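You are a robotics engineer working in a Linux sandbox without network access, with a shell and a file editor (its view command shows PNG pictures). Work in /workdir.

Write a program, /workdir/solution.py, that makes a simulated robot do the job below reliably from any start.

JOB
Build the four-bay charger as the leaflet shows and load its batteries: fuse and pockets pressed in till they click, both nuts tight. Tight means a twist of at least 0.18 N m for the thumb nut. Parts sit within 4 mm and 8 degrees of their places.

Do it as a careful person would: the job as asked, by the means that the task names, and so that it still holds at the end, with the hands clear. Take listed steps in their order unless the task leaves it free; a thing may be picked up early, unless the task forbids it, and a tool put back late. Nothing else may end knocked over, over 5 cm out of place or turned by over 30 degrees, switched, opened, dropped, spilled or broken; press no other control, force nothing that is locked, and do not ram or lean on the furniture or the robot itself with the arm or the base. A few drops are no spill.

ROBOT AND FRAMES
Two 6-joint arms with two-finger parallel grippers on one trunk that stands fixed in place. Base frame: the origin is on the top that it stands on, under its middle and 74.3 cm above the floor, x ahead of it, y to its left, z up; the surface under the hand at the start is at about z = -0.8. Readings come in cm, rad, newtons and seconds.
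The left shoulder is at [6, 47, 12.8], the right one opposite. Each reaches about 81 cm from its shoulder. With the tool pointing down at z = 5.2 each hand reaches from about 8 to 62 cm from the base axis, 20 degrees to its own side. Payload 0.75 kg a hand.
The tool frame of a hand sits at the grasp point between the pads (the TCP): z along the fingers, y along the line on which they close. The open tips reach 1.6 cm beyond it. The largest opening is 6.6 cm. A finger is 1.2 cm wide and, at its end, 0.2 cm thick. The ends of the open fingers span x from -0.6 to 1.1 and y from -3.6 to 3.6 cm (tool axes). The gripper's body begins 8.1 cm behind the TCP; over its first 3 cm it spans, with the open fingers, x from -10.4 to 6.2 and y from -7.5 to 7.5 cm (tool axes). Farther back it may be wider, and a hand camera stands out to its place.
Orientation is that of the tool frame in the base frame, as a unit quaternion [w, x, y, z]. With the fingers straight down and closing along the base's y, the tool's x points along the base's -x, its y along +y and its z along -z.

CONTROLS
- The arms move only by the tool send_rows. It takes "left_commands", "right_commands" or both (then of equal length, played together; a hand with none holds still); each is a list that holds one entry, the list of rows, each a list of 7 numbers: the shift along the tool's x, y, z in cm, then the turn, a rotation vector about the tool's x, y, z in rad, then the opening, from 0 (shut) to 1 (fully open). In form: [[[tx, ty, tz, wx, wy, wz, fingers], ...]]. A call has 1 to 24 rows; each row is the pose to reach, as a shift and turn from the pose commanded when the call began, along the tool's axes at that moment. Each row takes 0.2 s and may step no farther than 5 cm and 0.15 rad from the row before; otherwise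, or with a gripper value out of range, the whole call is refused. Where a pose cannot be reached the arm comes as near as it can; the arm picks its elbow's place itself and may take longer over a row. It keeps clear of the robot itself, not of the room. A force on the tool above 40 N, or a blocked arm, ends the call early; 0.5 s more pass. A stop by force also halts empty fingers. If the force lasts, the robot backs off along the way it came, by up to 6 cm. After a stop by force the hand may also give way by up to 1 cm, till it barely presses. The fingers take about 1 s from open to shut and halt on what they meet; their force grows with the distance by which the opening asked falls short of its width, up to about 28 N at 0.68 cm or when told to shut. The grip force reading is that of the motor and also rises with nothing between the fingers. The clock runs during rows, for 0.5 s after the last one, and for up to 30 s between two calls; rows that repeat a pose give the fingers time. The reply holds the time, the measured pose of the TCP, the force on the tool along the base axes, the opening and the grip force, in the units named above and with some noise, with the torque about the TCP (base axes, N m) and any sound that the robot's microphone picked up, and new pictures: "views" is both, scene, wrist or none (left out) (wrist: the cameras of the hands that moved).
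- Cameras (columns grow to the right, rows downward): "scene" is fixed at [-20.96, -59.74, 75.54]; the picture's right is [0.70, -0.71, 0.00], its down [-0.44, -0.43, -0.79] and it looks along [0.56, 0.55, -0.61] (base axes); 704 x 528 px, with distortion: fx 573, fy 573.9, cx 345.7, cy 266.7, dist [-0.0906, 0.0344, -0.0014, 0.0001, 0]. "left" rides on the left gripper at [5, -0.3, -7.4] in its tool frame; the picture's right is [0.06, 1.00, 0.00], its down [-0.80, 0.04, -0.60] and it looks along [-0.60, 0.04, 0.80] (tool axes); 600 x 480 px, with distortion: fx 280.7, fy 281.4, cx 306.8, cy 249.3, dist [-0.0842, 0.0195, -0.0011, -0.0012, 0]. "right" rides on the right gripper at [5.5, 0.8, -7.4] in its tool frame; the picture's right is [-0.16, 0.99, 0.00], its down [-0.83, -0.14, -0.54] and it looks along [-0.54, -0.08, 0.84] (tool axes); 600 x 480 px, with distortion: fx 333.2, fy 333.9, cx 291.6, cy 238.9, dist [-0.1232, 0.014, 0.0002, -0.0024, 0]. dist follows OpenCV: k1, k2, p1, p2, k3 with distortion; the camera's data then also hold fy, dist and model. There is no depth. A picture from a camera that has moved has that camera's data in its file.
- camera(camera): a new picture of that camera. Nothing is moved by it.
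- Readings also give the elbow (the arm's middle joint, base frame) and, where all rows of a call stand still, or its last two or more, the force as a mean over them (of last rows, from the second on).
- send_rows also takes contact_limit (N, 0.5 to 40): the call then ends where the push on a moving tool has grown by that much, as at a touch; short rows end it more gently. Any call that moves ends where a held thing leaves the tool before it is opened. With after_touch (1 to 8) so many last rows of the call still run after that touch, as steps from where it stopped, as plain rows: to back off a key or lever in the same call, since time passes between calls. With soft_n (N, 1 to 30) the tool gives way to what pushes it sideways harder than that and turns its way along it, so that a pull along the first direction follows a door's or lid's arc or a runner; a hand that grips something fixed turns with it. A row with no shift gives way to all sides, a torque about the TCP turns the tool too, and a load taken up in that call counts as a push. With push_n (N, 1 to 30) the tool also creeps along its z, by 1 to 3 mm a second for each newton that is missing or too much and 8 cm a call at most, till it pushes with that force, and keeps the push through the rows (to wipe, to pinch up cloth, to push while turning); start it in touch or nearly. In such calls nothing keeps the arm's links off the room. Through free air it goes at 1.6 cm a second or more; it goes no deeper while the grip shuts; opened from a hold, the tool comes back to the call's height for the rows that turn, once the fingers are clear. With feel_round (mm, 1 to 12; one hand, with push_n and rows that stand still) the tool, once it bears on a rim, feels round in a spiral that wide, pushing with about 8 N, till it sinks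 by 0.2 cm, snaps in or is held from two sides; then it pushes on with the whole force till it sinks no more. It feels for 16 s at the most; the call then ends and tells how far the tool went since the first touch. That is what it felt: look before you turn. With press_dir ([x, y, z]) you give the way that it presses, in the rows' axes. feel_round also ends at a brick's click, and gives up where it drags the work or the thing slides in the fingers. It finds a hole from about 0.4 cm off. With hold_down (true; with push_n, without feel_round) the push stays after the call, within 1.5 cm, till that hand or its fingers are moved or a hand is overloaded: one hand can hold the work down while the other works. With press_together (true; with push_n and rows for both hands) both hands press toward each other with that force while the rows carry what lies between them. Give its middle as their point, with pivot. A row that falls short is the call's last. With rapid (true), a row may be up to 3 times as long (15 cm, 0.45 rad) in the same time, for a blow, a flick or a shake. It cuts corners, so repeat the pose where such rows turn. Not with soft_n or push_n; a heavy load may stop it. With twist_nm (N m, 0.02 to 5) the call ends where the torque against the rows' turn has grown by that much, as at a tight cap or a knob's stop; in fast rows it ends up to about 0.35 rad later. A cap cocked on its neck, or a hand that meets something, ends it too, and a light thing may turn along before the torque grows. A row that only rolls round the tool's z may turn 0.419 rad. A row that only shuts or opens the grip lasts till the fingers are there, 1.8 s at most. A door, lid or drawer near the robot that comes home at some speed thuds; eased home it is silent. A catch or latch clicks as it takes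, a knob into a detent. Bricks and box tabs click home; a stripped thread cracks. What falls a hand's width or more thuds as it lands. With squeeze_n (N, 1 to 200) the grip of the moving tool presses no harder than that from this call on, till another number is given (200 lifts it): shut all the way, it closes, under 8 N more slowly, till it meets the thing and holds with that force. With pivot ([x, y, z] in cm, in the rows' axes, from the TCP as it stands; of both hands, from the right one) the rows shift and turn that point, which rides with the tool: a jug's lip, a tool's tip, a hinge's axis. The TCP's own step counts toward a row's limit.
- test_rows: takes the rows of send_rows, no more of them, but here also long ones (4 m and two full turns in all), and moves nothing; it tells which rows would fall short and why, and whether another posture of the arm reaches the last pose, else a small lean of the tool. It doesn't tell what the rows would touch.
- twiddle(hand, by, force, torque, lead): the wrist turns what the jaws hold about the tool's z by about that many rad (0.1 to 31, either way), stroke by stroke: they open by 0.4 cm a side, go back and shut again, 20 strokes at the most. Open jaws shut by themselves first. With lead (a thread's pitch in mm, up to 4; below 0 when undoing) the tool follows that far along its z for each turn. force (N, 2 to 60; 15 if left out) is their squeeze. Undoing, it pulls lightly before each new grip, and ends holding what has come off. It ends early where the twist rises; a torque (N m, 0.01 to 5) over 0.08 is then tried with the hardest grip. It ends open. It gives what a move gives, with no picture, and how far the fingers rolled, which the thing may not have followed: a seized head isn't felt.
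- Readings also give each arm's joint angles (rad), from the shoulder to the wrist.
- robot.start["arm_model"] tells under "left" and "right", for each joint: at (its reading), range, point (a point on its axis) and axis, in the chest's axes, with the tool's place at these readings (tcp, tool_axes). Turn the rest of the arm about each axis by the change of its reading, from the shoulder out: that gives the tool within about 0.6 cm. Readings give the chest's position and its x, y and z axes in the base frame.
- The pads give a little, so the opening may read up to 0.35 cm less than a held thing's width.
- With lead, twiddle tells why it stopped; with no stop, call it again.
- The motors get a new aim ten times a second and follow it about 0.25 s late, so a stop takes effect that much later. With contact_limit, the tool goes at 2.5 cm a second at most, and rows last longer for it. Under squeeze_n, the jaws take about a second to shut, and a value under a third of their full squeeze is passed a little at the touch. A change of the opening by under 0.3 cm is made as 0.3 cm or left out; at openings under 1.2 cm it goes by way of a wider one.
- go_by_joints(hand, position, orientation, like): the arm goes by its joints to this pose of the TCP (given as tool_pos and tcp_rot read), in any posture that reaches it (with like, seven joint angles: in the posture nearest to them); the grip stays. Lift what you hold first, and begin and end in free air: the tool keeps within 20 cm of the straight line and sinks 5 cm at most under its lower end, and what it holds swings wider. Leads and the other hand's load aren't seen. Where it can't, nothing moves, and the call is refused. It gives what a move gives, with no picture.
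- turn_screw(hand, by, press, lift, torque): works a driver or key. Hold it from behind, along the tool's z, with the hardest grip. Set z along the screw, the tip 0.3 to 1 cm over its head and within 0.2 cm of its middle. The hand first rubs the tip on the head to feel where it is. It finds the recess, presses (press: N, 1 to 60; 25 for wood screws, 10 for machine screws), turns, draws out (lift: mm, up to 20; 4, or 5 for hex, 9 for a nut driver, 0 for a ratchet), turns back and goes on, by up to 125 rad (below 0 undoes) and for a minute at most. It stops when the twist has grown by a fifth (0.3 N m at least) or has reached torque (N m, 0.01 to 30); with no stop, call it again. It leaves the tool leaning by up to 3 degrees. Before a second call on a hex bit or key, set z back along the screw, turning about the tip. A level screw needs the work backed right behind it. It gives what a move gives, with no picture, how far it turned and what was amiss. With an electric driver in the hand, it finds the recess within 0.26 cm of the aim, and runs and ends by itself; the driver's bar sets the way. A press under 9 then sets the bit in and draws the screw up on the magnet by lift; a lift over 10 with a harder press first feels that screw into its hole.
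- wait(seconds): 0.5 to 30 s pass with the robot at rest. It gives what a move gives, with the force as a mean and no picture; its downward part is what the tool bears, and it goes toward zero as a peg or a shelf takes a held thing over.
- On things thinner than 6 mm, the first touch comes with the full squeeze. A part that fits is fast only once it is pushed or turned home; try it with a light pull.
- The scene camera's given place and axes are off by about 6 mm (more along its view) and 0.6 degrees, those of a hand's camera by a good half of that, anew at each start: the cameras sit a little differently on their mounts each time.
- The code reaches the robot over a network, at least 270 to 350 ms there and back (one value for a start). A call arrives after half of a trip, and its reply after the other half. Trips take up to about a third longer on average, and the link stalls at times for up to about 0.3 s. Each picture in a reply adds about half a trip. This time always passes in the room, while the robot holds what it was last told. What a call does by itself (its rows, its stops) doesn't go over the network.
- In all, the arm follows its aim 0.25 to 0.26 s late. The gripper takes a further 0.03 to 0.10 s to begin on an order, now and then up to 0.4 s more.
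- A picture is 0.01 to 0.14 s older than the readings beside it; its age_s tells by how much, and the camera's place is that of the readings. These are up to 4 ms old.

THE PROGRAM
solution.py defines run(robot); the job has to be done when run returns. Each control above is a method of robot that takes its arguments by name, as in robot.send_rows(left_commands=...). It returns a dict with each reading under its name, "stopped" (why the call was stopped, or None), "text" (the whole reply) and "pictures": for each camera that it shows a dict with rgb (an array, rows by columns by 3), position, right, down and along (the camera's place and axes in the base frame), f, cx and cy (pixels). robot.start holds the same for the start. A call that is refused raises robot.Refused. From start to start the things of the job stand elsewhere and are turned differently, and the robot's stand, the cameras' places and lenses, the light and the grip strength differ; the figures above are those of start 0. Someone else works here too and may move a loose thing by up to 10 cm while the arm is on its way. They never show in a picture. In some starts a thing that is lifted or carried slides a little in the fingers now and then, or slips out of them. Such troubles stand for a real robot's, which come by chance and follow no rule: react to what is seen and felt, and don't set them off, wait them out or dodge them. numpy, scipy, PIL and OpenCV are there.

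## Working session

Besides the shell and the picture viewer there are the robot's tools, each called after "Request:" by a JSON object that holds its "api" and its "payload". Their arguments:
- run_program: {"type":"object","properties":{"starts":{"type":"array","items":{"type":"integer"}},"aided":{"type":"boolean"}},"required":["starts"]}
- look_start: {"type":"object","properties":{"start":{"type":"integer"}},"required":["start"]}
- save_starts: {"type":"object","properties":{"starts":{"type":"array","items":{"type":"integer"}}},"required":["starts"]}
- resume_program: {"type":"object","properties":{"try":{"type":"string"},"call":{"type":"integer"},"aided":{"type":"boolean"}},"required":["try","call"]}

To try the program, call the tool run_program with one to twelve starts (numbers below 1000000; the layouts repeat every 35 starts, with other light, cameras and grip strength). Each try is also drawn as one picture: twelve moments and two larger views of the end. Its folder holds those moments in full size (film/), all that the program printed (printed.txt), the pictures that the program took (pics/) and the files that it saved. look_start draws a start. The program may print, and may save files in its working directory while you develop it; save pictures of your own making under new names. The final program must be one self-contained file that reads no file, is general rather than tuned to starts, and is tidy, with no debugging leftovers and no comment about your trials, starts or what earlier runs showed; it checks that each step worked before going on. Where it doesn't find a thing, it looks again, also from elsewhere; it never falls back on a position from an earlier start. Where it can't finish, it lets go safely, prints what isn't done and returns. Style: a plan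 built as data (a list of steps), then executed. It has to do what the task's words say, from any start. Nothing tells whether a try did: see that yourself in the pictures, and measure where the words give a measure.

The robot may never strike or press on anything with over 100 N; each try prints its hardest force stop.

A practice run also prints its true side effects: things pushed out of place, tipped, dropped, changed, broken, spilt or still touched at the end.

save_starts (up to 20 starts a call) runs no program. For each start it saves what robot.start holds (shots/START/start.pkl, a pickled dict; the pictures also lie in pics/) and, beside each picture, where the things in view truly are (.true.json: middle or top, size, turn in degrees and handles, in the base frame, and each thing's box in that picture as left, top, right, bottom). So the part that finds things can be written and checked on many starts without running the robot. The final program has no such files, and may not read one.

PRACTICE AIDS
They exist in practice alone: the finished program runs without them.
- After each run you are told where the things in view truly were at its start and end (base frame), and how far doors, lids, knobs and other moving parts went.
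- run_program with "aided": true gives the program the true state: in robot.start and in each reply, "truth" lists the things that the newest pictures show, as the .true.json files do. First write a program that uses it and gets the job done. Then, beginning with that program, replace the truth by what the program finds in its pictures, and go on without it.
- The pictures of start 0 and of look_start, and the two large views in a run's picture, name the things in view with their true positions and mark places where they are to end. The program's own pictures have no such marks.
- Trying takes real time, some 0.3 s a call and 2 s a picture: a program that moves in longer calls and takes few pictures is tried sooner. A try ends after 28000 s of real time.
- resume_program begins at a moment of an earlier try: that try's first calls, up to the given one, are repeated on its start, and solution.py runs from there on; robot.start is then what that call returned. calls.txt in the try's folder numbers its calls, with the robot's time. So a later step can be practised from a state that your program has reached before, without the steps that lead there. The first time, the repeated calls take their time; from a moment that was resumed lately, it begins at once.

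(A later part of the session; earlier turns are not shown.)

```bash
cd /workdir && cat src/h_views.py src/i_detect.py
```

```text
# --------------------------------------------------------------------------
# Choosing where to look from
# --------------------------------------------------------------------------

def frames_along(directions, rolls):
    """Rotation matrices whose z axes are the given directions."""
    across = unit(np.cross(Y + 1e-6, directions))
    return np.stack([across, np.cross(directions, across), directions], -1) @ spins(2, rolls)


class Window:
    """The part of a hand camera's picture that its fingers leave free."""

    CELL = 6

    def __init__(self, arm, blockers):
        self.lens = arm.lens
        columns, rows = np.meshgrid(*(np.arange(self.CELL / 2, side, self.CELL) for side in self.lens.extent))
        self.rays = self.lens.rays(np.stack([columns, rows], -1))
        free = cast(blockers, self.rays.reshape(-1, 3))[3].reshape(rows.shape) < 0
        self.room = ndimage.distance_transform_edt(np.pad(free, 1))[1:-1, 1:-1].astype(np.float32) * self.CELL

    def margins(self, points):
        """How many pixels inside the free part the points (in the camera's frame) appear."""
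        pixels = self.lens.project(points)
        cells = np.clip(pixels // self.CELL, 0, np.array(self.room.shape[::-1]) - 1).astype(int)
        shown = self.lens.holds(pixels) & (points[..., 2] > 0.5 * norm(points))
        return self.room[cells[..., 1], cells[..., 0]] * shown


def viewpoints(arm, window, targets, distances, slant, clutter, count=1500):
    """Random joint angles, clear of the clutter, at which the camera has one of the targets in view."""
    random = arm.rig.random
    rays = random.choice(window.rays[window.room > 0.5 * window.room.max()], count)
    tilt, bearing = slant * np.sqrt(random.random(count)), random.uniform(0, 2 * math.pi, count)
    away = np.stack([np.sin(tilt) * np.cos(bearing), np.sin(tilt) * np.sin(bearing), np.cos(tilt)], 1)
    cameras = np.tile(np.eye(4), (count, 1, 1))
    cameras[:, :3, :3] = (frames_along(-away, random.uniform(0, 2 * math.pi, count))
                          @ np.swapaxes(frames_along(rays, np.zeros(count)), 1, 2))
    cameras[:, :3, 3] = random.choice(targets, count) + away * random.uniform(*distances, (count, 1))
    angles = arm.chain.solve(cameras @ inverse(arm.camera.local.value))
    angles = angles[(arm.chain.room(angles) > 0.15) & (np.abs(angles[:, 3]) < 1.5)]
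    return angles[arm.gaps(angles, clutter) > 2.5]


def in_cameras(arm, angles, points):
    """The camera's places at the joint angles, and the points in its frames there."""
    cameras = arm.chain.tool(angles) @ arm.camera.local.value
    return cameras[:, :3, 3], (points - cameras[:, None, :3, 3]) @ cameras[:, :3, :3]


def shortest_round(start, stops):
    """The stops in an order that keeps the way short."""
    way = [start, *stops]
    for _ in range(3):
        for first, last in itertools.combinations(range(1, len(way)), 2):
            other = way[:first] + way[first:last + 1][::-1] + way[last + 1:]
            way = min(way, other, key=lambda order: stride(np.array(order[:-1]), np.array(order[1:])).sum())
    return way[1:]


def covering_views(arm, window, points, distances, clutter, count):
    """Joint angles from which the points are seen from near by and from several sides."""
    angles = viewpoints(arm, window, points, distances, 40 * DEG, clutter, 2500)
    eyes, seen = in_cameras(arm, angles, points)
    sides = unit(eyes[:, None] - points)
    worth = (window.margins(seen) > 20) * np.minimum(distances[0] * 1.2 / norm(seen), 1) ** 2 * sides[..., 2] ** 2
    novelty, covered, chosen = np.ones_like(worth), np.zeros(len(points)), []
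    for _ in range(min(count, len(angles))):
        best = np.argmax((worth * novelty) @ 0.4 ** covered)
        covered += worth[best] * novelty[best]
        novelty = np.where(worth[best] > 0.3, np.minimum(novelty, norm(sides - sides[best]) / 0.5), novelty)
        chosen.append(angles[best])
    return shortest_round(arm.joints.true, chosen)



def side_views(arm, window, points, across, clutter, screens, count):
    """Joint angles from which the points are seen past the screens at a low angle, best along `across`."""
    middle = points.mean(0)
    angles = viewpoints(arm, window, [middle], norm(points - middle).max() + np.array([10, 22]), 70 * DEG, clutter)
    eyes, seen = in_cameras(arm, angles, points)
    lines = points + np.linspace(0.03, 0.9, 18)[:, None, None, None] * (eyes[:, None] - points)
    shown = (screens.gaps(dots(lines)) > 0).all(0) & (window.margins(seen) > 15)
    sides, chosen = unit(eyes - middle), []
    worth = shown.mean(1) * (0.5 * norm(sides[:, :2]) + np.abs(sides @ across)) / norm(eyes - middle)
    for _ in range(min(count, np.count_nonzero(worth))):
        chosen.append(angles[worth.argmax()])
        worth = worth * np.minimum(norm(sides - sides[worth.argmax()]), 1)
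    return shortest_round(arm.joints.true, chosen)

# --------------------------------------------------------------------------
# Finding things in a set of views
# --------------------------------------------------------------------------

BENCH = np.array([[-6.0, -60.0], [72.0, 70.0]])    # corners of the area that the arms can work in


def table_colour(view):
    """The commonest colour where the view shows the bench."""
    rays = view.window.rays[view.window.room > 0]
    eye, down = view.pose[:3, 3], rays @ view.pose[:3, :3].T
    spots = eye[:2] + down[:, :2] * eye[2] / np.maximum(-down[:, 2:], 1e-3)
    inside = ((spots > (8, -55)) & (spots < (55, 55))).all(1)
    colours = view.picture.colours(view.picture.project(rays[inside] if inside.sum() > 200 else rays))
    light = colours.mean(1)
    return np.median(colours[light >= 0.6 * np.percentile(light, 85)], axis=0) + 1


def grain(sharp, soft):
    """Tones in which fine contrast takes the place of lightness."""
    return np.concatenate([np.minimum(3 * np.abs(sharp - soft)[..., :1], 0.4), sharp[..., 1:]], -1)


def top_view(views, corners, height, cell, grainy=False):
    """The views laid over each other on a level plane: what lies at that height comes out sharp."""
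    xs, ys = (np.arange(low, high, cell, dtype=np.float32) for low, high in np.transpose(corners))
    points = np.stack([*np.meshgrid(xs, ys), np.full((len(ys), len(xs)), height, np.float32)], -1)
    total, weights = np.zeros(points.shape, np.float32), np.full(points.shape[:2], 1e-4, np.float32)
    for view in views:
        seen = carry(inverse(view.pose).astype(np.float32), points)
        far = norm(seen)
        steep = (view.pose[2, 3] - height) / far
        near = (steep > 0.55) & (seen[..., 2] > 0.55 * far)
        weight = np.minimum(view.window.margins(seen[near]) / 20, 1) ** 2 * (25 * steep[near] / far[near]) ** 2
        pixels = view.picture.project(seen[near])
        found = view.picture.tones(pixels, 0.7 if grainy else 4 * cell)
        total[near] += weight[:, None] * (grain(found, view.picture.tones(pixels, 2.0)) if grainy else found)
        weights[near] += weight
    shown = (ndimage.find_objects((weights > 1e-3).astype(int)) or [np.s_[:1, :1]])[0]
    return points[shown], cv2.GaussianBlur(total[shown] / weights[shown][..., None], (0, 0), 0.7)


class Rest:
    """One way in which a kind of thing can lie on a level floor, with its look from above."""

    def __init__(self, kind, turn=(0, 0, 0), floor=0.0, focus=None, cell=0.25, grainy=False):
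        self.kind, self.cell, self.grainy = kind, cell, grainy
        corners = kind.model.corners @ rot(turn).T
        low, high = corners.min(0), corners.max(0)
        self.pose = pose([*-(low + high)[:2] / 2, floor - low[2]], rot(turn))
        self.half = (high - low)[:2] / 2
        self.focus = floor + (high[2] - low[2] if focus is None else focus)
        upright = abs(self.pose[2, 2]) > 0.9
        period = 2 * math.pi / (len(kind.twins) if upright else 1)
        count = 1 if upright and kind.round else int(period * max(norm(self.half) / cell / 2.5, 4))
        self.yaws = np.arange(count) * period / count

    def pattern(self):
        """What `top_view` shows of the thing (three layers), and where that counts (the fourth)."""
        reach = int((norm(self.half) + 1) / self.cell)
        steps = (np.arange(4 * reach + 2) / 2 - reach - 0.25) * self.cell
        points = np.stack([*np.meshgrid(steps, steps), np.full((len(steps),) * 2, self.focus)], -1)
        layers = []
        for bearing in np.arange(8) * math.pi / 4:
            eye = rot(Z * bearing) @ (35, 0, 60)
            colours = cast([Body(self.kind.look, shifted(self.pose, -eye))], unit(points - eye).reshape(-1, 3))[1]
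            found = tones(colours / TABLE).reshape(points.shape)
            layers.append(grain(found, cv2.GaussianBlur(found, (0, 0), 1.3)) if self.grainy else found)
        counts = (np.abs(points[..., :2]) < self.half + 0.8).all(-1)
        blurred = cv2.GaussianBlur(np.mean(layers, 0), (0, 0), 1.6)
        return cv2.resize(np.dstack([blurred, counts]), None, fx=0.5, fy=0.5, interpolation=cv2.INTER_AREA)

    def candidates(self, views, corners, floor, size, count):
        """The poses at which the views look most like the thing, with their likeness."""
        points, picture = top_view(views, corners, floor + self.focus * size, self.cell * size, self.grainy)
        light, power = picture[..., 0].copy(), (picture ** 2).sum(2)
        side, scores = len(self.pattern), []
        layers = [k for k in range(3) if np.ptp(self.pattern[..., k]) > 0.1]
        for yaw in self.yaws:
            spun = cv2.warpAffine(self.pattern, cv2.getRotationMatrix2D((side // 2,) * 2, -yaw / DEG, 1), (side, side))
            wanted, weight = spun[..., :3], spun[..., 3] / spun[..., 3].sum()
            wanted[..., 0] -= (wanted[..., 0] * weight).sum()
            common = sum(cv2.filter2D(picture[..., k], -1, wanted[..., k] * weight) for k in layers)
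            found = cv2.filter2D(power, -1, weight) - cv2.filter2D(light, -1, weight) ** 2
            own = ((wanted ** 2).sum(2) * weight).sum()
            scores.append(common / np.sqrt(own * (np.abs(found) + 0.1 * own)))
        best, yaws = np.max(scores, 0), self.yaws[np.argmax(scores, 0)]
        peaks = np.argwhere(best == ndimage.maximum_filter(best, 7))
        peaks = peaks[np.argsort(-best[tuple(peaks.T)])[:count]]
        local = pose(self.pose[:3, 3] * size, self.pose[:3, :3])
        return [(float(best[i, j]), pose([*points[i, j, :2], floor], rot(Z * yaws[i, j])) @ local) for i, j in peaks]


USUAL_RESTS = {
    CHASSIS: Rest(CHASSIS, focus=1.6, cell=0.5), COVER: Rest(COVER, focus=COVER_TOP, cell=0.6),
    PACK_RACK: Rest(PACK_RACK, focus=4.0, cell=0.4), CARD_RACK: Rest(CARD_RACK, focus=RACK_FLOOR, cell=0.4),
    PACK: Rest(PACK, floor=RACK_FLOOR, focus=6.7), CARD: Rest(CARD, floor=RACK_FLOOR, focus=3.6),
    SUPPLY: Rest(SUPPLY, cell=0.3, grainy=True), POCKET: Rest(POCKET, QUARTER * X, focus=1.5), FAN: Rest(FAN, focus=3.0),
    CAPACITOR: Rest(CAPACITOR), FUSE: Rest(FUSE, QUARTER * Y), NUT: Rest(NUT, cell=0.2), HOLDER: Rest(HOLDER, focus=1.0),
}


@functools.lru_cache(maxsize=None)
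def other_rests(kind):
    """The ways in which a thing may lie after a fall."""
    rests = [USUAL_RESTS[kind]]
    for turn in FACES_DOWN if kind not in (CHASSIS, COVER) else ():
        if all((rest.pose @ twin)[2, :3] @ rot(turn)[2] < 0.9 for rest in rests for twin in kind.twins):
            rests.append(Rest(kind, turn))
    return rests[1:]


def nearby(body, bodies):
    """Those of the bodies (all in a camera's frame) that overlap the first one in the picture."""
    def extent(one):
        return math.asin(min(one.radius / norm(one.middle), 1)) + 2 * (one.radius > norm(one.middle))
    return [other for other in bodies if angle(body.middle, other.middle) < extent(body) + extent(other)]


def knurled(picture, nut):
    """Whether the rim shows the scallops of a thumb nut."""
    turns = np.arange(180) * 2 * math.pi / 180
    rims = np.array([[(r * math.cos(a), r * math.sin(a), NUT.model.high[2]) for a in turns] for r in (1.08, 1.15, 1.22)])
    waves = np.abs(np.fft.rfft(picture.colours(picture.project(nut.points(rims))).mean((0, 2))))
    return waves[NUT_SCALLOPS] > 2.2 * np.median(waves[NUT_SCALLOPS - 4:NUT_SCALLOPS + 5])


@dataclass(eq=False)
class Find:
    """A pose at which a kind of thing may lie, and how well (0 to 1) its edges and colours agree with the views."""
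    kind: Kind
    pose: np.ndarray
    score: float = 0.0


def witnesses(body, views, bodies, count):
    """The views that show a body best, each with what else stands about it."""
    ranked = []
    for view in views:
        seen = body.seen_from(view.pose)
        if view.window.margins(seen.middle) > 0:
            others = view.fingers + nearby(seen, [other.seen_from(view.pose) for other in bodies])
            share = Surface(view.picture, seen, others).share
            if share > 0.3:
                ranked.append((share / norm(seen.middle), view, others))
    return [entry[1:] for entry in sorted(ranked, key=lambda entry: -entry[0])[:count]]


def examine(kind, where, size, witnessed, level=True):
    """Fits a thing, which may be known to rest on a level floor, to a few views; scores it by the better half."""
    upright, turn = adjoint(pose(kind.model.middle * size, where[:3, :3].T)), min(25 / kind.model.radius, 8)
    doubt = upright @ (spread((0.3, 0.3, 0.06), (0.5, 0.5, turn)) if level else spread(0.3, turn)) @ upright.T
    slack, marks = np.pad(spread(0.07, 0.15), (0, 1)), [0.0]
    for view, others in witnessed:
        guess = Body(kind.look, where, size).seen_from(view.pose)
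        result = fit(view.picture, guess, np.pad(doubt, (0, 1)) + slack, others, 200)
        if result.match > 0.35:
            information, gradient = result.told(guess, slack)
            doubt = np.linalg.inv(np.linalg.inv(doubt) + information[:6, :6])
            where = where @ nudge(doubt @ gradient[:6])
            doubt *= 2
    for view, others in witnessed:
        result = fit(view.picture, Body(kind.look, where, size).seen_from(view.pose), slack, others, 200)
        mark = result.match * math.sqrt(Surface(view.picture, result.body, others).match())
        marks.append(mark / 3 if kind is NUT and not knurled(view.picture, result.body) else mark)
    return Find(kind, where, float(np.mean(sorted(marks)[-max(len(marks) // 2, 2):])))


def label_evidence(pack, witnessed):
    """Above 0 if a pack is lighter where its label should be than beside it, by more the better that face is seen."""
    spots = [(x, PACK.model.low[1], z) for z in np.linspace(2.5, 5.9, 10) for x in (-2.45, -1.4, 1.4, 2.45)]
    evidence = 0.0
    for view, others in witnessed:
        seen = pack.seen_from(view.pose)
        points, facing = seen.points(spots), max(unit(seen.middle) @ seen.pose[:3, 1], 0)
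        pixels = view.picture.project(points)
        shown = view.picture.holds(pixels) & (cast(others, unit(points))[0] > norm(points))
        steps = view.picture.tones(pixels)[:, 0].reshape(-1, 4) @ (-0.5, 0.5, 0.5, -0.5)
        evidence += facing ** 2 * shown.reshape(-1, 4).all(1) @ (steps - 0.04)
    return evidence


def half_turned(kind, where, size):
    """The pose of a thing turned about the vertical through its middle."""
    middle = pose(carry(where, kind.model.middle * size))
    return middle @ turned(math.pi * Z) @ inverse(middle) @ where


def bare_table(view):
    """Which pixels of a view, at a third of its size, belong to wide and even patches of the table's colour."""
    small = cv2.resize(smoothed(view.picture, 1.0), None, fx=1 / 3, fy=1 / 3, interpolation=cv2.INTER_AREA)
    found = tones(small / view.picture.white)
    slope = np.hypot(*(norm(change) for change in np.gradient(found, axis=(0, 1))))
    patches = ndimage.label((slope < 0.025) & (np.abs(found[..., 0] + 0.07) < 0.25) & (norm(found[..., 1:]) < 0.12))[0]
    return (patches > 0) & (np.bincount(patches.ravel())[patches] > 0.02 * patches.size)


def carve(views, bodies, cells, floor, levels=30):
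    """How high (cm) unknown things may stand on the cells: no higher than where the table is seen past them."""
    points = np.concatenate(np.broadcast_arrays(cells[..., None, :1], cells[..., None, 1:],
                                                floor + 0.5 + np.arange(levels)[:, None]), -1).astype(np.float32)
    looks, clears = np.zeros(points.shape[:-1]), np.zeros(points.shape[:-1])
    for view in views:
        bare, picture = bare_table(view), view.picture
        far = cast([body.seen_from(view.pose) for body in bodies], view.window.rays.reshape(-1, 3))[0]
        far = ndimage.minimum_filter(far.reshape(view.window.room.shape), 3)
        far = cv2.resize(far, bare.shape[::-1], interpolation=cv2.INTER_NEAREST)
        room = 3 * ndimage.distance_transform_edt(bare | (far < 500))
        seen = carry(inverse(view.pose).astype(np.float32), points)
        shown = view.window.margins(seen) > 12
        column, row = (picture.project(seen[shown]) / 3).astype(int).T
        distance = norm(seen[shown])
        passed = distance < np.where(bare, 1e3, far)[row, column] + 1
        looks[shown] += passed
        clears[shown] += passed & (room[row, column] * distance > 0.5 * picture.focal[0])
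    return np.cumprod(clears <= 0.2 * looks, -1).sum(-1)
```

```bash
cd /workdir && cat src/k_grips.py src/l_survey.py
```

```text
# --------------------------------------------------------------------------
# Choosing grips, and places to set a thing down for a new grip
# --------------------------------------------------------------------------

PINCH = np.array([0.28, 0.0, 1.35])    # the point between the fingertips, in the tool's frame
BACK_OFF = 5.0                         # cm along the fingers from where a thing is looked at to its grip
STEEPEST = 72 * DEG                    # how far the fingers may lean from the vertical

# Where the fingertips may pinch: point, closing axis, width, and how unwelcome that grip is.
PINCH_SITES = {
    CARD: [((0, 0, 2.8), X, 0.8, 0), ((0, 0, 3.3), X, 0.8, 0.4), ((0, 0, 0.6), Y, 4.6, 3)],
    SUPPLY: [((x, 0, 2.1), Y, 4.0, abs(x) / 2) for x in (-1.5, 0, 1.5)] + [((0, 0, 1.7), Z, 3.4, 1)],
    FAN: [((0, 0, 2.8), Y, 4.0, 0), ((0, 0, 3.1), X, 1.2, 0.5), ((0, 0, 2.0), Z, 4.0, 1)],
    CAPACITOR: [((0, 0, 2.5), rot(Z * k * math.pi / 6) @ X, 2.0, 0) for k in range(6)],
    FUSE: [((0, y, 2.4), X, 0.84, abs(y)) for y in (-0.6, 0, 0.6)]
    + [((x, y, 1.69), Z, 3.38, 0) for x in (-0.3, 0.3) for y in (-0.5, 0.5)]
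    + [((x, 0, 2.4), Y, 2.9, 0) for x in (-0.3, 0.3)],
    COVER: [((0, 0, 6.2), Y, 1.23, 0)],
    NUT: [((0, 0, 0.8), rot(Z * k * math.pi / 6) @ X, 2.33, 0) for k in range(6)],
    POCKET: [((x, 0, 2.2), Y, 2.27, abs(x) / 2) for x in (-1.6, -0.8, 0, 0.8, 1.6)]
    + [((x, 0, 1.715), Z, 3.43, abs(x) / 8) for x in (-2.0, -1.0, 0, 1.0, 2.0)],
    PACK: [((0, 0, 5.7), Y, 1.46, 0), ((0, 0, 5.0), X, 5.9, 4)],
}


@dataclass
class Move:
    """One carry: the arm, the tool's pose in the thing's frame, the width held, and where the thing goes."""
    arm: Arm
    grip: np.ndarray
    width: float
    target: np.ndarray
    cost: float
    final: bool


class Grips:
    """All the grips on a kind of thing."""

    def __init__(self, kind, size, arm):
        own, found = Clutter([boxes_at(np.eye(4), kind.middles * size, kind.halves * size)]), []
        for point, axis, width, cost in PINCH_SITES[kind]:
            start = X if abs(axis[2]) > 0.9 else -Z
            for closing, pitch in itertools.product((axis, -axis), np.arange(0, 360, 7.5) * DEG):
                along = rot(axis * pitch) @ start
                grip = pose(np.array(point) * size, np.stack([np.cross(closing, along), closing, along], 1))
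                found.append((grip @ pose(-PINCH * (kind is not NUT, 1, 1)), width * size, cost))
        clear = [own.gaps(placed_balls(grip, arm.hand_balls(width + 0.8))).min() > 0.1 for grip, width, _ in found]
        self.poses, self.widths, self.costs = (np.array(column)[clear] for column in zip(*found))

    def add(self, grip, width):
        self.poses = np.concatenate([self.poses, [grip]])
        self.widths, self.costs = np.append(self.widths, width), np.append(self.costs, np.inf)


def stances(kind):
    """The poses, for size 1, in which a thing stands on a floor, each with the slope at which it would tip."""
    found = []
    for turn in FACES_DOWN[:1] if kind is COVER else FACES_DOWN:
        corners = (kind.model.corners - kind.model.middle) @ rot(turn).T
        height = -corners[:, 2].min()
        sole = corners[corners[:, 2] < 0.05 - height, :2]
        found.append((pose(height * Z, rot(turn)) @ pose(-kind.model.middle),
                      min(sole.max(0).min(), -sole.min(0).max()) / height))
    return found


class Planner:
    """Finds the next carry that brings a thing toward its seat."""

    HOPELESS = 20

    def __init__(self, world, thing, shunned=()):
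        self.world, self.thing, self.arms = world, thing, world.rig.arms
        self.grips = Grips(thing.kind, world.belief.size, self.arms[0])
        self.clutter = world.clutter(but=thing)
        holders = np.array([arm.held is thing for arm in self.arms])
        if holders.any():
            self.grips.add(inverse(thing.frame.local.value), self.arms[holders.argmax()].width)
            self.taking = np.where(holders[:, None] & np.isinf(self.grips.costs), 0.0, np.inf)
        else:
            self.taking = self.costs(thing.pose[None], 3.0)[:, 0] + self.grips.costs
        for move in shunned:
            self.taking[self.arms.index(move.arm)] += 1.5 * (np.abs(self.grips.poses - move.grip).max((1, 2)) < 0.3)

    def costs(self, places, lift, wanted=None, steepest=STEEPEST):
        """How awkward each grip is for each arm (arm x place x grip); infinite where it cannot be done."""
        tools = places[:, None] @ self.grips.poses
        tilts = np.arccos(np.clip(-tools[..., 2, 2], -1, 1))
        costs = np.full((2, *tilts.shape), np.inf)
        for number, arm in enumerate(self.arms):
            place, grip = np.nonzero((tilts < steepest) & (True if wanted is None else np.isfinite(wanted[number])))
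            at = tools[place, grip]
            angles = arm.chain.solve(np.array([at, at @ pose(-BACK_OFF * Z), shifted(at, lift * Z)]))
            room = arm.chain.room(angles - arm.joints.offset.value).min(0)
            swing = np.abs(angles - angles[0]).max((0, 2))
            for width in np.unique(self.grips.widths):
                some = np.flatnonzero((room > 0.08) & (swing < 0.6) & (np.abs(angles[0, :, 3]) < 2.0)
                                      & (self.grips.widths[grip] == width))
                hand = arm.hand_balls(min(width + 0.9, FULL_OPENING))
                balls = np.concatenate([placed_balls(at[some], hand), arm.limb_balls(angles[0, some])], 1)
                spare = ((self.clutter.gaps(balls) + 0.05) / (0.12 + 0.25 * balls[..., 3])).min(1)
                some, spare = some[spare > 1], spare[spare > 1]
                clear = (arm.gaps(angles[1:, some], self.clutter, width + 0.9, loaded=False) > 0.3).all(0)
                some, spare = some[clear], spare[clear]
                cramping = self.cramping(placed_balls(at[some], hand))
                costs[number, place[some], grip[some]] = (
                    (tilts[place[some], grip[some]] / (45 * DEG)) ** 2 + 1.5 / np.minimum(spare, 2.4)
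                    + 0.1 / np.minimum(room[some], 0.4) + swing[some] + 0.2 * angles[0, some, 3] ** 2
                    + (norm(at[some, :3, 3] - arm.chain.shoulder) / 70) ** 4
                    + (cramping if wanted is None else np.where(cramping > 0, np.inf, 0)))
        return costs

    def move(self, totals, places, final=False):
        """The cheapest carry with a grip that the robot will take."""
        while True:
            arm, place, grip = np.unravel_index(np.argmin(totals), totals.shape)
            move = Move(self.arms[arm], self.grips.poses[grip], self.grips.widths[grip], places[place],
                        totals[arm, place, grip], final)
            tool = self.thing.pose @ move.grip
            cramped = self.cramping(placed_balls(tool, move.arm.hand_balls(FULL_OPENING))) > 0
            if np.isinf(move.cost) or move.arm.held or not cramped or move.arm.may_reach(tool):
                return move
            totals[arm, :, grip] = self.taking[arm, grip] = np.inf

    def cramping(self, balls):
        """By how much the balls are nearer than 4 cm to the robot's feet."""
        return Clutter.FAR - Clutter([self.world.feet]).gaps(balls + (0, 0, 0, 4 - Clutter.FAR)).min(-1)

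    def stopovers(self, count):
        """Random poses in which the thing stands on a free part of the bench, and how unwelcome they are."""
        kind, size, random = self.thing.kind, self.world.belief.size, self.world.rig.random
        steady = [(pose(where[:3, 3] * size, where[:3, :3]), slope) for where, slope in stances(kind) if slope > 0.16]
        chosen = random.integers(len(steady), size=8 * count)
        floors = np.tile(pose(self.world.floor * Z), (len(chosen), 1, 1))
        floors[:, :2, 3] = random.uniform((8, -36), (52, 50), (len(chosen), 2))
        floors[:, :3, :3] = spins(2, random.uniform(0, 2 * math.pi, len(chosen)))
        places, slopes = floors @ np.array([steady[k][0] for k in chosen]), np.array([steady[k][1] for k in chosen])
        beside = Clutter([self.clutter.boxes], terrain=self.clutter.terrain)
        free = beside.gaps(placed_balls(places, dots(kind.shell * size))).min(1) > 2.5
        return places[free][:count], 0.3 / slopes[free][:count]

    def detour(self, onward):
        """The best carry to a stopover; one from which no grip leads on is worth more the nearer it is to the middle."""
        places, wobbles = self.stopovers(900)
        setting = self.taking[:, None] + self.costs(places, 3.0, self.taking) + wobbles[:, None]
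        remaining = self.HOPELESS + norm(places[:, :2, 3] - (25, 0)) / 5
        useful = np.isfinite(setting).any((0, 2))
        leading_on = (onward[:, None] + self.costs(places[useful], 3.0, onward)).min((0, 2))
        remaining[useful] = np.minimum(remaining[useful], leading_on)
        return self.move(setting + remaining[:, None], places)

    def plan(self, seat, lift, steepest):
        """The first carry of the best way to the seat; failing that, a carry to a more open place."""
        seats = seat @ np.array(self.thing.kind.twins)
        seating = 1.5 * self.costs(seats, lift, steepest=steepest)
        best = self.move(self.taking[:, None] + seating, seats, final=True)
        for enough in (9, 14, 16, self.HOPELESS, self.HOPELESS):
            if best.cost > enough and np.isfinite(seating).any() and np.isfinite(self.taking).any():
                best = min(best, self.detour(seating.min(1) + self.grips.costs), key=lambda move: move.cost)
        if not np.isfinite(best.cost):
            raise Trouble(f"no grip brings the {self.thing.kind.name} to its seat")
        return best


# --------------------------------------------------------------------------
# Looking round the bench
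# --------------------------------------------------------------------------

class Lookout:
    """Moves the hand cameras about to find things."""

    def __init__(self, world):
        self.world, self.rig = world, world.rig

    def park(self, arm):
        home = np.array([-0.1 * np.sign(arm.chain.shoulder[1]), -0.5, 1.8, 0, 1.5, 0])
        if stride(arm.joints.true, home) > 6:
            arm.travel(home, self.world.clutter(arm, arm.held))

    def go(self, arm, angles):
        self.park(self.rig.other(arm))
        arm.travel(angles, self.world.clutter(arm, arm.held))

    def tour(self, arm, points, distances, count):
        """Views of the points from several sides."""
        self.park(self.rig.other(arm))
        window = Window(arm, arm.fingers_seen(FULL_OPENING))
        return self.visit(arm, covering_views(arm, window, points, distances, self.world.clutter(arm), count))

    def visit(self, arm, stops):
        arm.opening, views = FULL_OPENING, []
        for angles in stops:
            try:
                arm.travel(angles, self.world.clutter(arm))
                views.append(arm.look())
            except Trouble as trouble:
                print(f"One view is left out: {trouble}.")
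        return views

    def look_across(self, arm, thing, count, reserved=()):
        """Low views of a thing's broad side, from outside the balls that are reserved for the other arm."""
        window, model = Window(arm, arm.fingers_seen(FULL_OPENING)), thing.kind.model
        points = thing.body.points(self.rig.random.choice(thing.kind.shell, 16))
        across = thing.pose[:3, np.argmin((model.high - model.low)[:2])] * (not thing.kind.round)
        return self.visit(arm, side_views(arm, window, points, across, self.world.clutter(arm, None, reserved),
                                          self.world.clutter(arm, thing), count))

    def sweep(self, count):
        """Views of the whole bench."""
        views = []
        for arm in self.rig.free_arms:
            side = np.sign(arm.chain.shoulder[1])
            points = [(x, y * side, 2.0) for x in range(-2, 66, 4) for y in range(-6, 62, 4) if x > 15 or y < 37]
            views += self.tour(arm, np.array(points), (25, 40), count)
        return views

    def nearest_arm(self, spot):
        return min(self.rig.free_arms, key=lambda arm: norm(arm.chain.shoulder - spot) + 0.3 * norm(arm.tool.pose[:3, 3] - spot))

    def look_about(self, spot):
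        """Views of the bench round a spot, and the corners of that area."""
        corners = np.clip(spot[:2] + [[-16], [16]], *BENCH)
        points = [(x, y, 2.0) for x, y in itertools.product(*np.linspace(corners[0] + 4, corners[1] - 4, 7).T)]
        return self.tour(self.nearest_arm(spot), np.array(points), (22, 32), 7), corners

    def study(self, thing, guesses):
        arm, points = self.nearest_arm(thing.body.middle), thing.body.points(thing.kind.shell)
        views = self.tour(arm, points, np.array([13, 20]) + thing.body.radius, 2)
        self.world.study(thing, views + self.look_across(arm, thing, 3), guesses)

    def find_work(self):
        self.world.follow_work(*self.look_about(self.world.chassis.body.middle))

    def find(self, kind, hint=None):
        """Looks for a missing thing: about the hint, if there is one, then all over the bench."""
        missing = self.world.missing(kind)
        for spot in [None] if hint is None else [hint, None]:
            views, corners = (self.sweep(12), BENCH) if spot is None else self.look_about(spot)
            self.world.search([USUAL_RESTS[kind], *other_rests(kind)], views, corners)
            if any(thing.found for thing in missing):
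                return

    def survey(self):
        """Calibrates the arms on the chassis, finds the parts and maps what else stands about."""
        world, belief = self.world, self.rig.belief
        views = self.sweep(14)
        world.spot_chassis(views)
        for arm in self.rig.arms[::-1]:
            views += self.tour(arm, world.chassis.body.points(CHASSIS.middles), (22, 40), 5)
        unknown = belief.covariance.copy()
        world.calibrate(views)
        belief.covariance = 0.3 * unknown
        world.calibrate(views)
        for kinds in ([COVER, CARD_RACK, PACK_RACK], [PACK, CARD], [HOLDER, SUPPLY, FAN, CAPACITOR, FUSE, POCKET, NUT]):
            world.search([USUAL_RESTS[kind] for kind in kinds], views, BENCH)
        world.map_terrain(views)
```

```bash
cd /workdir && cat src/c_vision.py src/e_belief.py
```

```text
# --------------------------------------------------------------------------
# Fitting a model to a picture
# --------------------------------------------------------------------------

@dataclass
class Body:
    """A model at a pose and a size."""
    model: Model
    pose: np.ndarray
    size: float = 1.0

    def seen_from(self, viewpoint):
        return Body(self.model, inverse(viewpoint) @ self.pose, self.size)

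    def changed(self, step):
        return Body(self.model, self.pose @ nudge(step), self.size + step[6])

    def points(self, local):
        return carry(self.pose, np.asarray(local) * self.size)

    @property
    def middle(self):
        return self.points(self.model.middle)

    @property
    def radius(self):
        return self.model.radius * self.size


def tones(colours):
    """Lightness and two hues of colours given as multiples of the table's."""
    red, green, blue = np.moveaxis(colours, -1, 0)
    light = (red + green + blue) / 3
    return np.stack([1.6 * (light - 1) / (light + 1), 2 * (red - green) / (light + 0.3),
                     (red + green - 2 * blue) / (light + 0.3)], -1).astype(np.float32)


class Picture:
    """One camera picture with its lens."""

    def __init__(self, data):
        self.raw = np.ascontiguousarray(data["rgb"], np.uint8)
        self.focal = np.array([data["f"], data.get("fy", data["f"])], float)
        self.centre = np.array([data["cx"], data["cy"]], float)
        self.lens = np.array(data.get("dist", np.zeros(5)), float)
        self.extent = np.array(self.raw.shape[1::-1])
        left, _, right = np.linalg.svd(np.array([data["right"], data["down"], data["along"]], float).T)
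        self.read_pose = pose(data["position"], left @ right)
        self.up, self.white = self.read_pose[2, :3], np.array(TABLE, float)

    def project(self, points):
        depth = np.maximum(points[..., 2], 1e-3)
        x, y = points[..., 0] / depth, points[..., 1] / depth
        k1, k2, p1, p2, k3 = self.lens
        r2 = np.minimum(x * x + y * y, 3.0)
        radial = 1 + r2 * (k1 + r2 * (k2 + r2 * k3)) + 2 * (p1 * np.clip(y, -2, 2) + p2 * np.clip(x, -2, 2))
        return np.stack([x * radial + p2 * r2, y * radial + p1 * r2], -1) * self.focal + self.centre

    def slopes(self, points):
        """How the points' pixels move with the points: n x 2 x 3."""
        moved = self.project(points[:, None] + 1e-3 * np.eye(3)) - self.project(points)[:, None]
        return moved.transpose(0, 2, 1) * 1e3

    def rays(self, pixels):
        pixels = np.asarray(pixels, float)
        rays = np.concatenate([(pixels - self.centre) / self.focal, np.ones_like(pixels[..., :1])], -1)
        for _ in range(12):
            rays[..., :2] += (pixels - self.project(rays)) / self.focal
        return unit(rays)

    def holds(self, pixels, margin=3):
        return ((pixels >= margin) & (pixels <= self.extent - 1 - margin)).all(-1)

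    def colours(self, pixels, blur=0.7):
        flat = np.asarray(pixels, np.float32).reshape(-1, 2)
        grid = np.resize(flat, (len(flat) // 256 + 1, 256, 2))
        found = cv2.remap(smoothed(self, blur), grid, None, cv2.INTER_LINEAR, borderMode=cv2.BORDER_REPLICATE)
        return found.reshape(-1, 3)[:len(flat)].reshape(*np.shape(pixels)[:-1], 3)

    def tones(self, pixels, blur=0.7):
        return tones(self.colours(pixels, blur) / self.white)


def smoothed(picture, blur):
    return cv2.GaussianBlur(picture.raw.astype(np.float32), (0, 0), blur)


def cast(bodies, rays, up=Z):
    """Distance, colour, normal and body number of what unit rays from the origin meet first."""
    far, owner = np.full(len(rays), 1e3), np.full(len(rays), -1)
    colour, normal = np.tile(np.array(TABLE, float), (len(rays), 1)), np.zeros((len(rays), 3))
    for number, body in enumerate(bodies):
        middle, axes = body.middle, body.pose[:3, :3]
        beyond = middle @ middle - body.radius ** 2
        near = np.flatnonzero(rays @ middle > math.sqrt(beyond)) if beyond > 0 else np.arange(len(rays))
        if len(near):
            ray, hit_far, hit_colour, hit_normal = body.model.cast(
                -body.pose[:3, 3] @ axes / body.size, rays[near] @ axes)
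            first = hit_far * body.size < far[near[ray]]
            ray = near[ray[first]]
            far[ray], normal[ray], owner[ray] = hit_far[first] * body.size, hit_normal[first] @ axes.T, number
            colour[ray] = hit_colour[first] * (0.68 + 0.32 * np.maximum(normal[ray] @ up, 0))[:, None]
    return far, colour, normal, owner


def contrast(first, second):
    """The step from one colour to another, much the same in any light."""
    return (second - first) / ((first + second).mean(-1, keepdims=True) / 2 + 25) / math.sqrt(3)


def motions(body, points, slopes):
    """How the pixels of points on a body move with its shift, turn and size: n x 2 x 7."""
    local, shift = (points - body.pose[:3, 3]) @ body.pose[:3, :3], slopes @ body.pose[:3, :3]
    return np.concatenate([shift, np.cross(local[:, None], shift), shift @ local[:, :, None] / body.size], 2)


class Surface:
    """Points on those faces of a body that a picture should show, with their tones."""

    def __init__(self, picture, body, others, most=900):
        pixels = picture.project(body.points(body.model.corners))
        pixels = np.random.default_rng(0).uniform(pixels.min(0), pixels.max(0), (900, 2))
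        rays = picture.rays(pixels)
        far, colours, _, owner = cast([body], rays, picture.up)
        shown = np.flatnonzero((owner == 0) & picture.holds(pixels) & (cast(others, rays)[0] > far))
        self.picture, self.share, shown = picture, len(shown) / max((owner == 0).sum(), 1), shown[:most]
        self.pixel, self.wanted, points = pixels[shown], tones(colours[shown] / TABLE), rays[shown] * far[shown, None]
        self.motion = motions(body, points, picture.slopes(points))

    def match(self, changes=np.zeros(7), blur=0.7):
        """How well (0 to 1) the picture has these tones, for one change of the body or for many."""
        found = self.picture.tones(self.pixel + np.einsum("nij,...j->...ni", self.motion, changes), blur)
        hue, miss = norm(self.wanted[:, 1:]), self.wanted - found
        misses = (miss[..., 0] / 0.45) ** 2 + (norm(miss[..., 1:]) / (0.12 + 0.45 * hue)) ** 2
        return np.exp(-0.5 * misses) @ (0.2 + hue) / ((0.2 + hue).sum() + 1e-9)


class Outline:
    """Points on those edges of a body that a picture should show."""

    def __init__(self, picture, body, others, most=500):
        model, axes = body.model, body.pose[:3, :3]
        eye = -body.pose[:3, 3] @ axes / body.size
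        facing = model.edge_sides[..., :3] @ eye + model.edge_sides[..., 3] > 0
        edges = np.flatnonzero(np.where(model.sharp, facing.any(1), facing.sum(1) == 1))
        ends = body.points(model.corners[model.edge_ends[edges]])
        lengths = norm(unit(ends[:, 0]) - unit(ends[:, 1])) * picture.focal[0]
        marks = np.arange(0.5, lengths.sum(), max(1.5, lengths.sum() / (12 * most)))
        which = np.searchsorted(np.cumsum(lengths), marks)
        share = (np.cumsum(lengths)[which] - marks) / lengths[which]
        course = ends[which, 1] - ends[which, 0]
        self.edge, self.share, self.course = edges[which], share, unit(course)
        self.point = ends[which, 0] + share[:, None] * course
        self.pixel = picture.project(self.point)
        shown = np.flatnonzero(picture.holds(self.pixel) & (self.point[:, 2] > 1))
        self.keep(shown[::len(shown) // (2 * most) + 1])
        self.slope = picture.slopes(self.point)
        along = unit(np.einsum("nij,nj->ni", self.slope, self.course))
        self.across = along[:, ::-1] * (1, -1)
        self.judge(body, others, picture.up)
        self.motion = motions(body, self.point, self.slope)
        self.pull = np.einsum("ni,nij->nj", self.across, self.motion)

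    def __len__(self):
        return len(self.point)

    def keep(self, chosen):
        for name, values in vars(self).items():
            setattr(self, name, values[chosen])

    def judge(self, body, others, up):
        """Drops hidden points and seams, and notes the colour step to expect at the rest."""
        aside = np.zeros_like(self.point)
        aside[:, :2] = np.linalg.solve(self.slope[:, :, :2], self.across[:, :, None])[..., 0]
        probes = self.point + np.array([-2.5, -0.1, 0.1, 2.5])[:, None, None] * aside
        far, colour, normal, owner = (found.reshape(4, len(self), *found.shape[1:])
                                      for found in cast([body, *others], unit(probes).reshape(-1, 3), up))
        distance = norm(self.point)
        step = contrast(colour[1], colour[2])
        self.clear = (norm(step) > 0.45) | (norm(step - step.mean(1, keepdims=True)) > 0.3)
        self.step = np.where(self.clear[:, None], unit(step), unit(np.ones(3)))
        self.usual = np.where(self.clear, 0.25 * np.minimum(norm(step), 1), 0.08)
        shown = (far[1:3].min(0) > distance - 0.12) & (owner[1:3] == 0).any(0)
        shown &= ~((owner > 0) & (far < distance - 1.0)).any(0)
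        folded = ((normal[1] * normal[2]).sum(1) < 0.7) | (np.abs(far[1] - far[2]) > 0.3)
        beside = np.stack([contrast(colour[0], colour[1]), contrast(colour[2], colour[3])])
        rival = np.where(self.clear, (beside * self.step).sum(2), norm(beside)).max(0) > 0.4
        self.keep(shown & ~rival & (self.clear | folded | (norm(step) > 0.2)))

    def strength(self, steps):
        """How much colour steps (points x any x 3) look like the expected edges, from 0 to 1."""
        size = np.einsum("nmk,nk->nm", steps, self.step.astype(steps.dtype))
        size = np.where(self.clear[:, None], np.maximum(size, 0), size) ** 2
        return size / (size + self.usual[:, None] ** 2)

    @property
    def worth(self):
        return np.where(self.clear, 1.0, 0.4)

    def peaks(self, picture, reach):
        """Offsets and strengths of the picture's edges along each point's normal."""
        offsets = np.arange(-reach - 1.5, reach + 1.6, 0.5)
        line = picture.colours(self.pixel[:, None] + offsets[:, None] * self.across[:, None])
        rise = np.abs(np.einsum("nmk,nk->nm", line[:, 4:] - line[:, :-4], self.step))
        before, here, after = rise[:, :-2], rise[:, 1:-1], rise[:, 2:]
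        top = (here > before) & (here >= after)
        fine = 0.25 * (after - before) / np.maximum(2 * here - before - after, 1e-6)
        strength = self.strength(contrast(line[:, :-6], line[:, 6:]))
        return offsets[3:-3] + np.where(top, fine, 0), np.where(top, strength, 0)


@dataclass
class Fit:
    """A fitted body, what the picture tells of its pose and size, and how well it matches."""
    body: Body
    information: np.ndarray
    gradient: np.ndarray
    match: float
    points: int
    strain: float

    def told(self, guess, slack):
        """Information and gradient at the guess, if the fit itself may be off by `slack`."""
        change = np.append(between(guess.pose, self.body.pose), self.body.size - guess.size)
        weaken = np.linalg.inv(np.eye(7) + self.information @ slack)
        return weaken @ self.information, weaken @ (self.gradient + self.information @ change)


def square_root(covariance):
    values, vectors = np.linalg.eigh(covariance)
    return vectors * np.sqrt(np.maximum(values, 1e-12))


def distinct(changes, scores, scale, count):
    """The best changes that lie apart by more than 1, once multiplied by `scale`."""
    changes, chosen = changes[np.argsort(-scores)], []
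    while len(changes) and len(chosen) < count:
        chosen.append(changes[0])
        changes = changes[norm((changes - changes[0]) @ scale) > 1]
    return np.array(chosen)


def search(picture, outline, surface, root):
    """Looks over the whole uncertainty for changes that lay the outline on the picture's edges, the best first."""
    motion = outline.motion @ root
    values, vectors = np.linalg.eigh((outline.pull @ root).T @ (outline.pull @ root) / len(outline))
    reach = np.sqrt(np.maximum(values, 1e-9))
    widest = min(2.0 ** round(math.log2(max(reach[-1] / 3, 1))), 4.0)
    random = np.random.default_rng(0)
    count = int(np.clip(25 * np.prod(np.maximum(1.6 * reach / widest, 1)), 100, 2500))
    tries = (random.normal(size=(count, 7)) * random.uniform(0.3, 1.5, (count, 1)) * (reach > 0.4 * widest)) @ vectors.T
    for blur in [blur for blur in (4.0, 2.0, 2.0, 1.0, 1.0) if blur <= widest]:
        pixels = (outline.pixel[:, None] + (motion @ tries.T).transpose(0, 2, 1)).astype(np.float32)
        aside = (1.2 * blur * outline.across[:, None]).astype(np.float32)
        steps = contrast(picture.colours(pixels - aside, blur), picture.colours(pixels + aside, blur))
        scores = outline.worth @ outline.strength(steps / 2) / outline.worth.sum() - 0.004 * norm(tries) ** 2
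        scores += 0.6 * surface.match(tries @ root.T, blur)
        best = distinct(tries, scores, vectors * reach / (1 + 0.5 * blur), 10)
        scatter = np.where(reach > 0.2 * blur, np.minimum(0.6 * blur / reach, 0.6), 0)
        tries = np.repeat(best, 30, 0)
        tries = np.concatenate([best, tries + (random.normal(size=tries.shape) * scatter) @ vectors.T])
    return best


def refine(picture, guess, root, change, others, most):
    """Draws the outline of the changed guess onto the nearest edges."""
    for widths in ((2.5, 2.5, 1.8, 1.8, 1.2), (1.5, 1.2, 1.0, 1.0), (1.0, 0.8, 0.8)):
        start, outline = change, Outline(picture, guess.changed(root @ change), others, most)
        if len(outline) < 8:
            return Fit(guess, np.zeros((7, 7)), np.zeros(7), 0.0, 0, 0.0)
        offsets, strengths = outline.peaks(picture, 2 * widths[0] + 1)
        pull, rows = outline.pull @ root, np.arange(len(outline))
        trust = outline.worth / (0.35 + 0.1 * np.bincount(outline.edge)[outline.edge])
        for width in widths:
            support = strengths * np.exp(-0.5 * ((offsets - (pull @ (change - start))[:, None]) / width) ** 2)
            best = support.argmax(1)
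            offset, weight = offsets[rows, best], support[rows, best] * trust / width ** 2
            change = start + np.linalg.solve((pull.T * weight) @ pull + np.eye(7), pull.T @ (weight * offset) - start)
    miss = offset - pull @ (change - start)
    match = outline.worth @ (strengths[rows, best] * np.exp(-0.5 * (miss / 1.2) ** 2)) / outline.worth.sum()
    return Fit(guess.changed(root @ change), (outline.pull.T * weight) @ outline.pull,
               outline.pull.T @ (weight * miss), float(match), len(outline), float(norm(change)))


def fit(picture, guess, covariance, others=(), most=500, rivals=0):
    """Fits a body (in the camera's frame) to the picture, given the uncertainty of its pose and size."""
    root, starts = square_root(covariance), [np.zeros(7)]
    outline = Outline(picture, guess, others, 150)
    if len(outline) >= 8 and np.mean(norm(outline.pull @ root)) > 1.2:
        found = search(picture, outline, Surface(picture, guess, others, 80), root)
        starts = [found[0], *starts, *found[1:]][:1 + rivals]
    return max((refine(picture, guess, root, start, others, most) for start in starts),
               key=lambda result: result.match - 0.006 * result.strain ** 2)


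# --------------------------------------------------------------------------
# What is known of the arms and the parts: one Kalman filter over a tree of frames
# --------------------------------------------------------------------------

def adjoint(matrix):
    """Takes a small shift and turn from a frame's own axes to those of its parent."""
    out = np.zeros((6, 6))
    out[:3, :3] = out[3:, 3:] = matrix[:3, :3]
    out[:3, 3:] = np.cross(matrix[:3, 3], matrix[:3, :3].T).T
    return out


def spread(shift, turn):
    """A covariance from the deviations of a shift (cm) and a turn (degrees)."""
    return np.diag(np.concatenate([np.ones(3) * shift, np.ones(3) * turn * DEG]) ** 2)


class Unknown:
    """A few numbers or a pose that the filter estimates."""

    def __init__(self, value, index):
        self.value, self.index = np.array(value, float), index

    def correct(self, step):
        self.value = self.value @ nudge(step) if self.value.ndim == 2 else self.value + step


class Belief:
    ROOM = 260

    def __init__(self):
        self.covariance = np.zeros((self.ROOM, self.ROOM))
        self.unknowns = []
        self.sizing = self.add([1.0], [[0.05 ** 2]])
        self.table = Frame(self, None, pose((0, 0, -1.0)), spread((0, 0, 0.7), (0.05, 0.05, 0)))

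    @property
    def size(self):
        return float(self.sizing.value[0])

    def add(self, value, covariance):
        start = self.unknowns[-1].index.stop if self.unknowns else 0
        self.unknowns.append(Unknown(value, slice(start, start + len(covariance))))
        self.forget(self.unknowns[-1], covariance)
        return self.unknowns[-1]

    def forget(self, unknown, covariance, kept=0.0):
        """Scales what is known of an unknown by `kept`, and adds fresh uncertainty."""
        self.covariance[unknown.index] *= kept
        self.covariance[:, unknown.index] *= kept
        self.covariance[unknown.index, unknown.index] += covariance

    def learn(self, jacobian, information, gradient):
        """Takes in a measurement given in information form."""
        cross = self.covariance @ jacobian.T
        gain = cross @ np.linalg.inv(np.eye(len(gradient)) + information @ jacobian @ cross)
        self.covariance -= gain @ information @ cross.T
        self.covariance = (self.covariance + self.covariance.T) / 2
        step = gain @ gradient
        for unknown in self.unknowns:
            unknown.correct(step[unknown.index])

    def relation(self, viewpoint, frame):
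        """A frame's pose in another, and how it depends on the unknowns."""
        (first, first_jacobian), (second, second_jacobian) = viewpoint.locate(), frame.locate()
        relative = inverse(first) @ second
        return relative, second_jacobian - adjoint(inverse(relative)) @ first_jacobian


class Frame:
    """A frame at an uncertain pose in its parent."""

    def __init__(self, belief, parent, local, covariance):
        self.belief, self.parent = belief, parent
        self.local = belief.add(local, covariance)

    @property
    def pose(self):
        return self.local.value if self.parent is None else self.parent.pose @ self.local.value

    def locate(self):
        above, jacobian = self.parent.locate() if self.parent else (np.eye(4), np.zeros((6, Belief.ROOM)))
        jacobian = adjoint(inverse(self.local.value)) @ jacobian
        jacobian[:, self.local.index] += np.eye(6)
        return above @ self.local.value, jacobian

    def attach(self, parent):
        """From now on the frame moves with another parent."""
        relative, jacobian = self.belief.relation(parent, self)
        covariance, index = self.belief.covariance, self.local.index
        rows = jacobian @ covariance
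        covariance[index], covariance[:, index] = rows, rows.T
        covariance[index, index] = rows @ jacobian.T
        self.parent, self.local.value = parent, relative

    def relabel(self, turn):
        """Gives the frame other axes, for a thing that looks the same turned."""
        mapping, covariance, index = adjoint(inverse(turn)), self.belief.covariance, self.local.index
        covariance[index] = mapping @ covariance[index]
        covariance[:, index] = covariance[:, index] @ mapping.T
        self.local.value = self.local.value @ turn

    def loosen(self, covariance, about=None, kept=1.0):
        """Adds uncertainty, given in the frame `about` (by default level axes at the frame's place)."""
        about = pose(self.pose[:3, 3]) if about is None else about
        mapping = adjoint(inverse(self.pose) @ about)
        self.belief.forget(self.local, mapping @ covariance @ mapping.T, kept)

    def put(self, parent, where, covariance, about=None):
        """Starts afresh from a pose in the base frame."""
        self.parent, self.local.value = parent, inverse(parent.pose) @ where
        self.loosen(covariance, about, kept=0.0)


class Joints:
    """The frame at the end of an arm's joints, whose readings are off and whose links sag."""

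    OFFSETS = np.diag((np.array([1.5, 1.0, 1.5, 3.5, 1.5, 3.0]) * DEG) ** 2)
    SAGS = np.diag((np.array([0.0, 0.04, 0.3, 0.5, 0.7, 0.0]) * DEG) ** 2)

    def __init__(self, belief, chain):
        self.chain, self.read, self.load = chain, np.zeros(6), 0.0
        self.offset = belief.add(np.zeros(6), self.OFFSETS)
        self.sag = belief.add(np.array([0.0, 0.01, 0.2, 0.3, 0.2, 0.0]) * DEG, self.SAGS)
        self.torques = np.zeros(6)

    def set(self, read, load):
        self.read, self.load, self.torques = read, load, self.chain.torques(read, load)

    def true_for(self, read, load):
        return read + self.offset.value + self.sag.value * self.chain.torques(read, load)

    @property
    def true(self):
        return self.read + self.offset.value + self.sag.value * self.torques

    def reading_for(self, true):
        return true - self.offset.value - self.sag.value * self.chain.torques(true - self.offset.value, self.load)

    @property
    def pose(self):
        return self.chain.tool(self.true)

    def locate(self):
        jacobian, columns = np.zeros((6, Belief.ROOM)), self.chain.jacobian(self.true)
        jacobian[:, self.offset.index], jacobian[:, self.sag.index] = columns, columns * self.torques
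        return self.pose, jacobian
```

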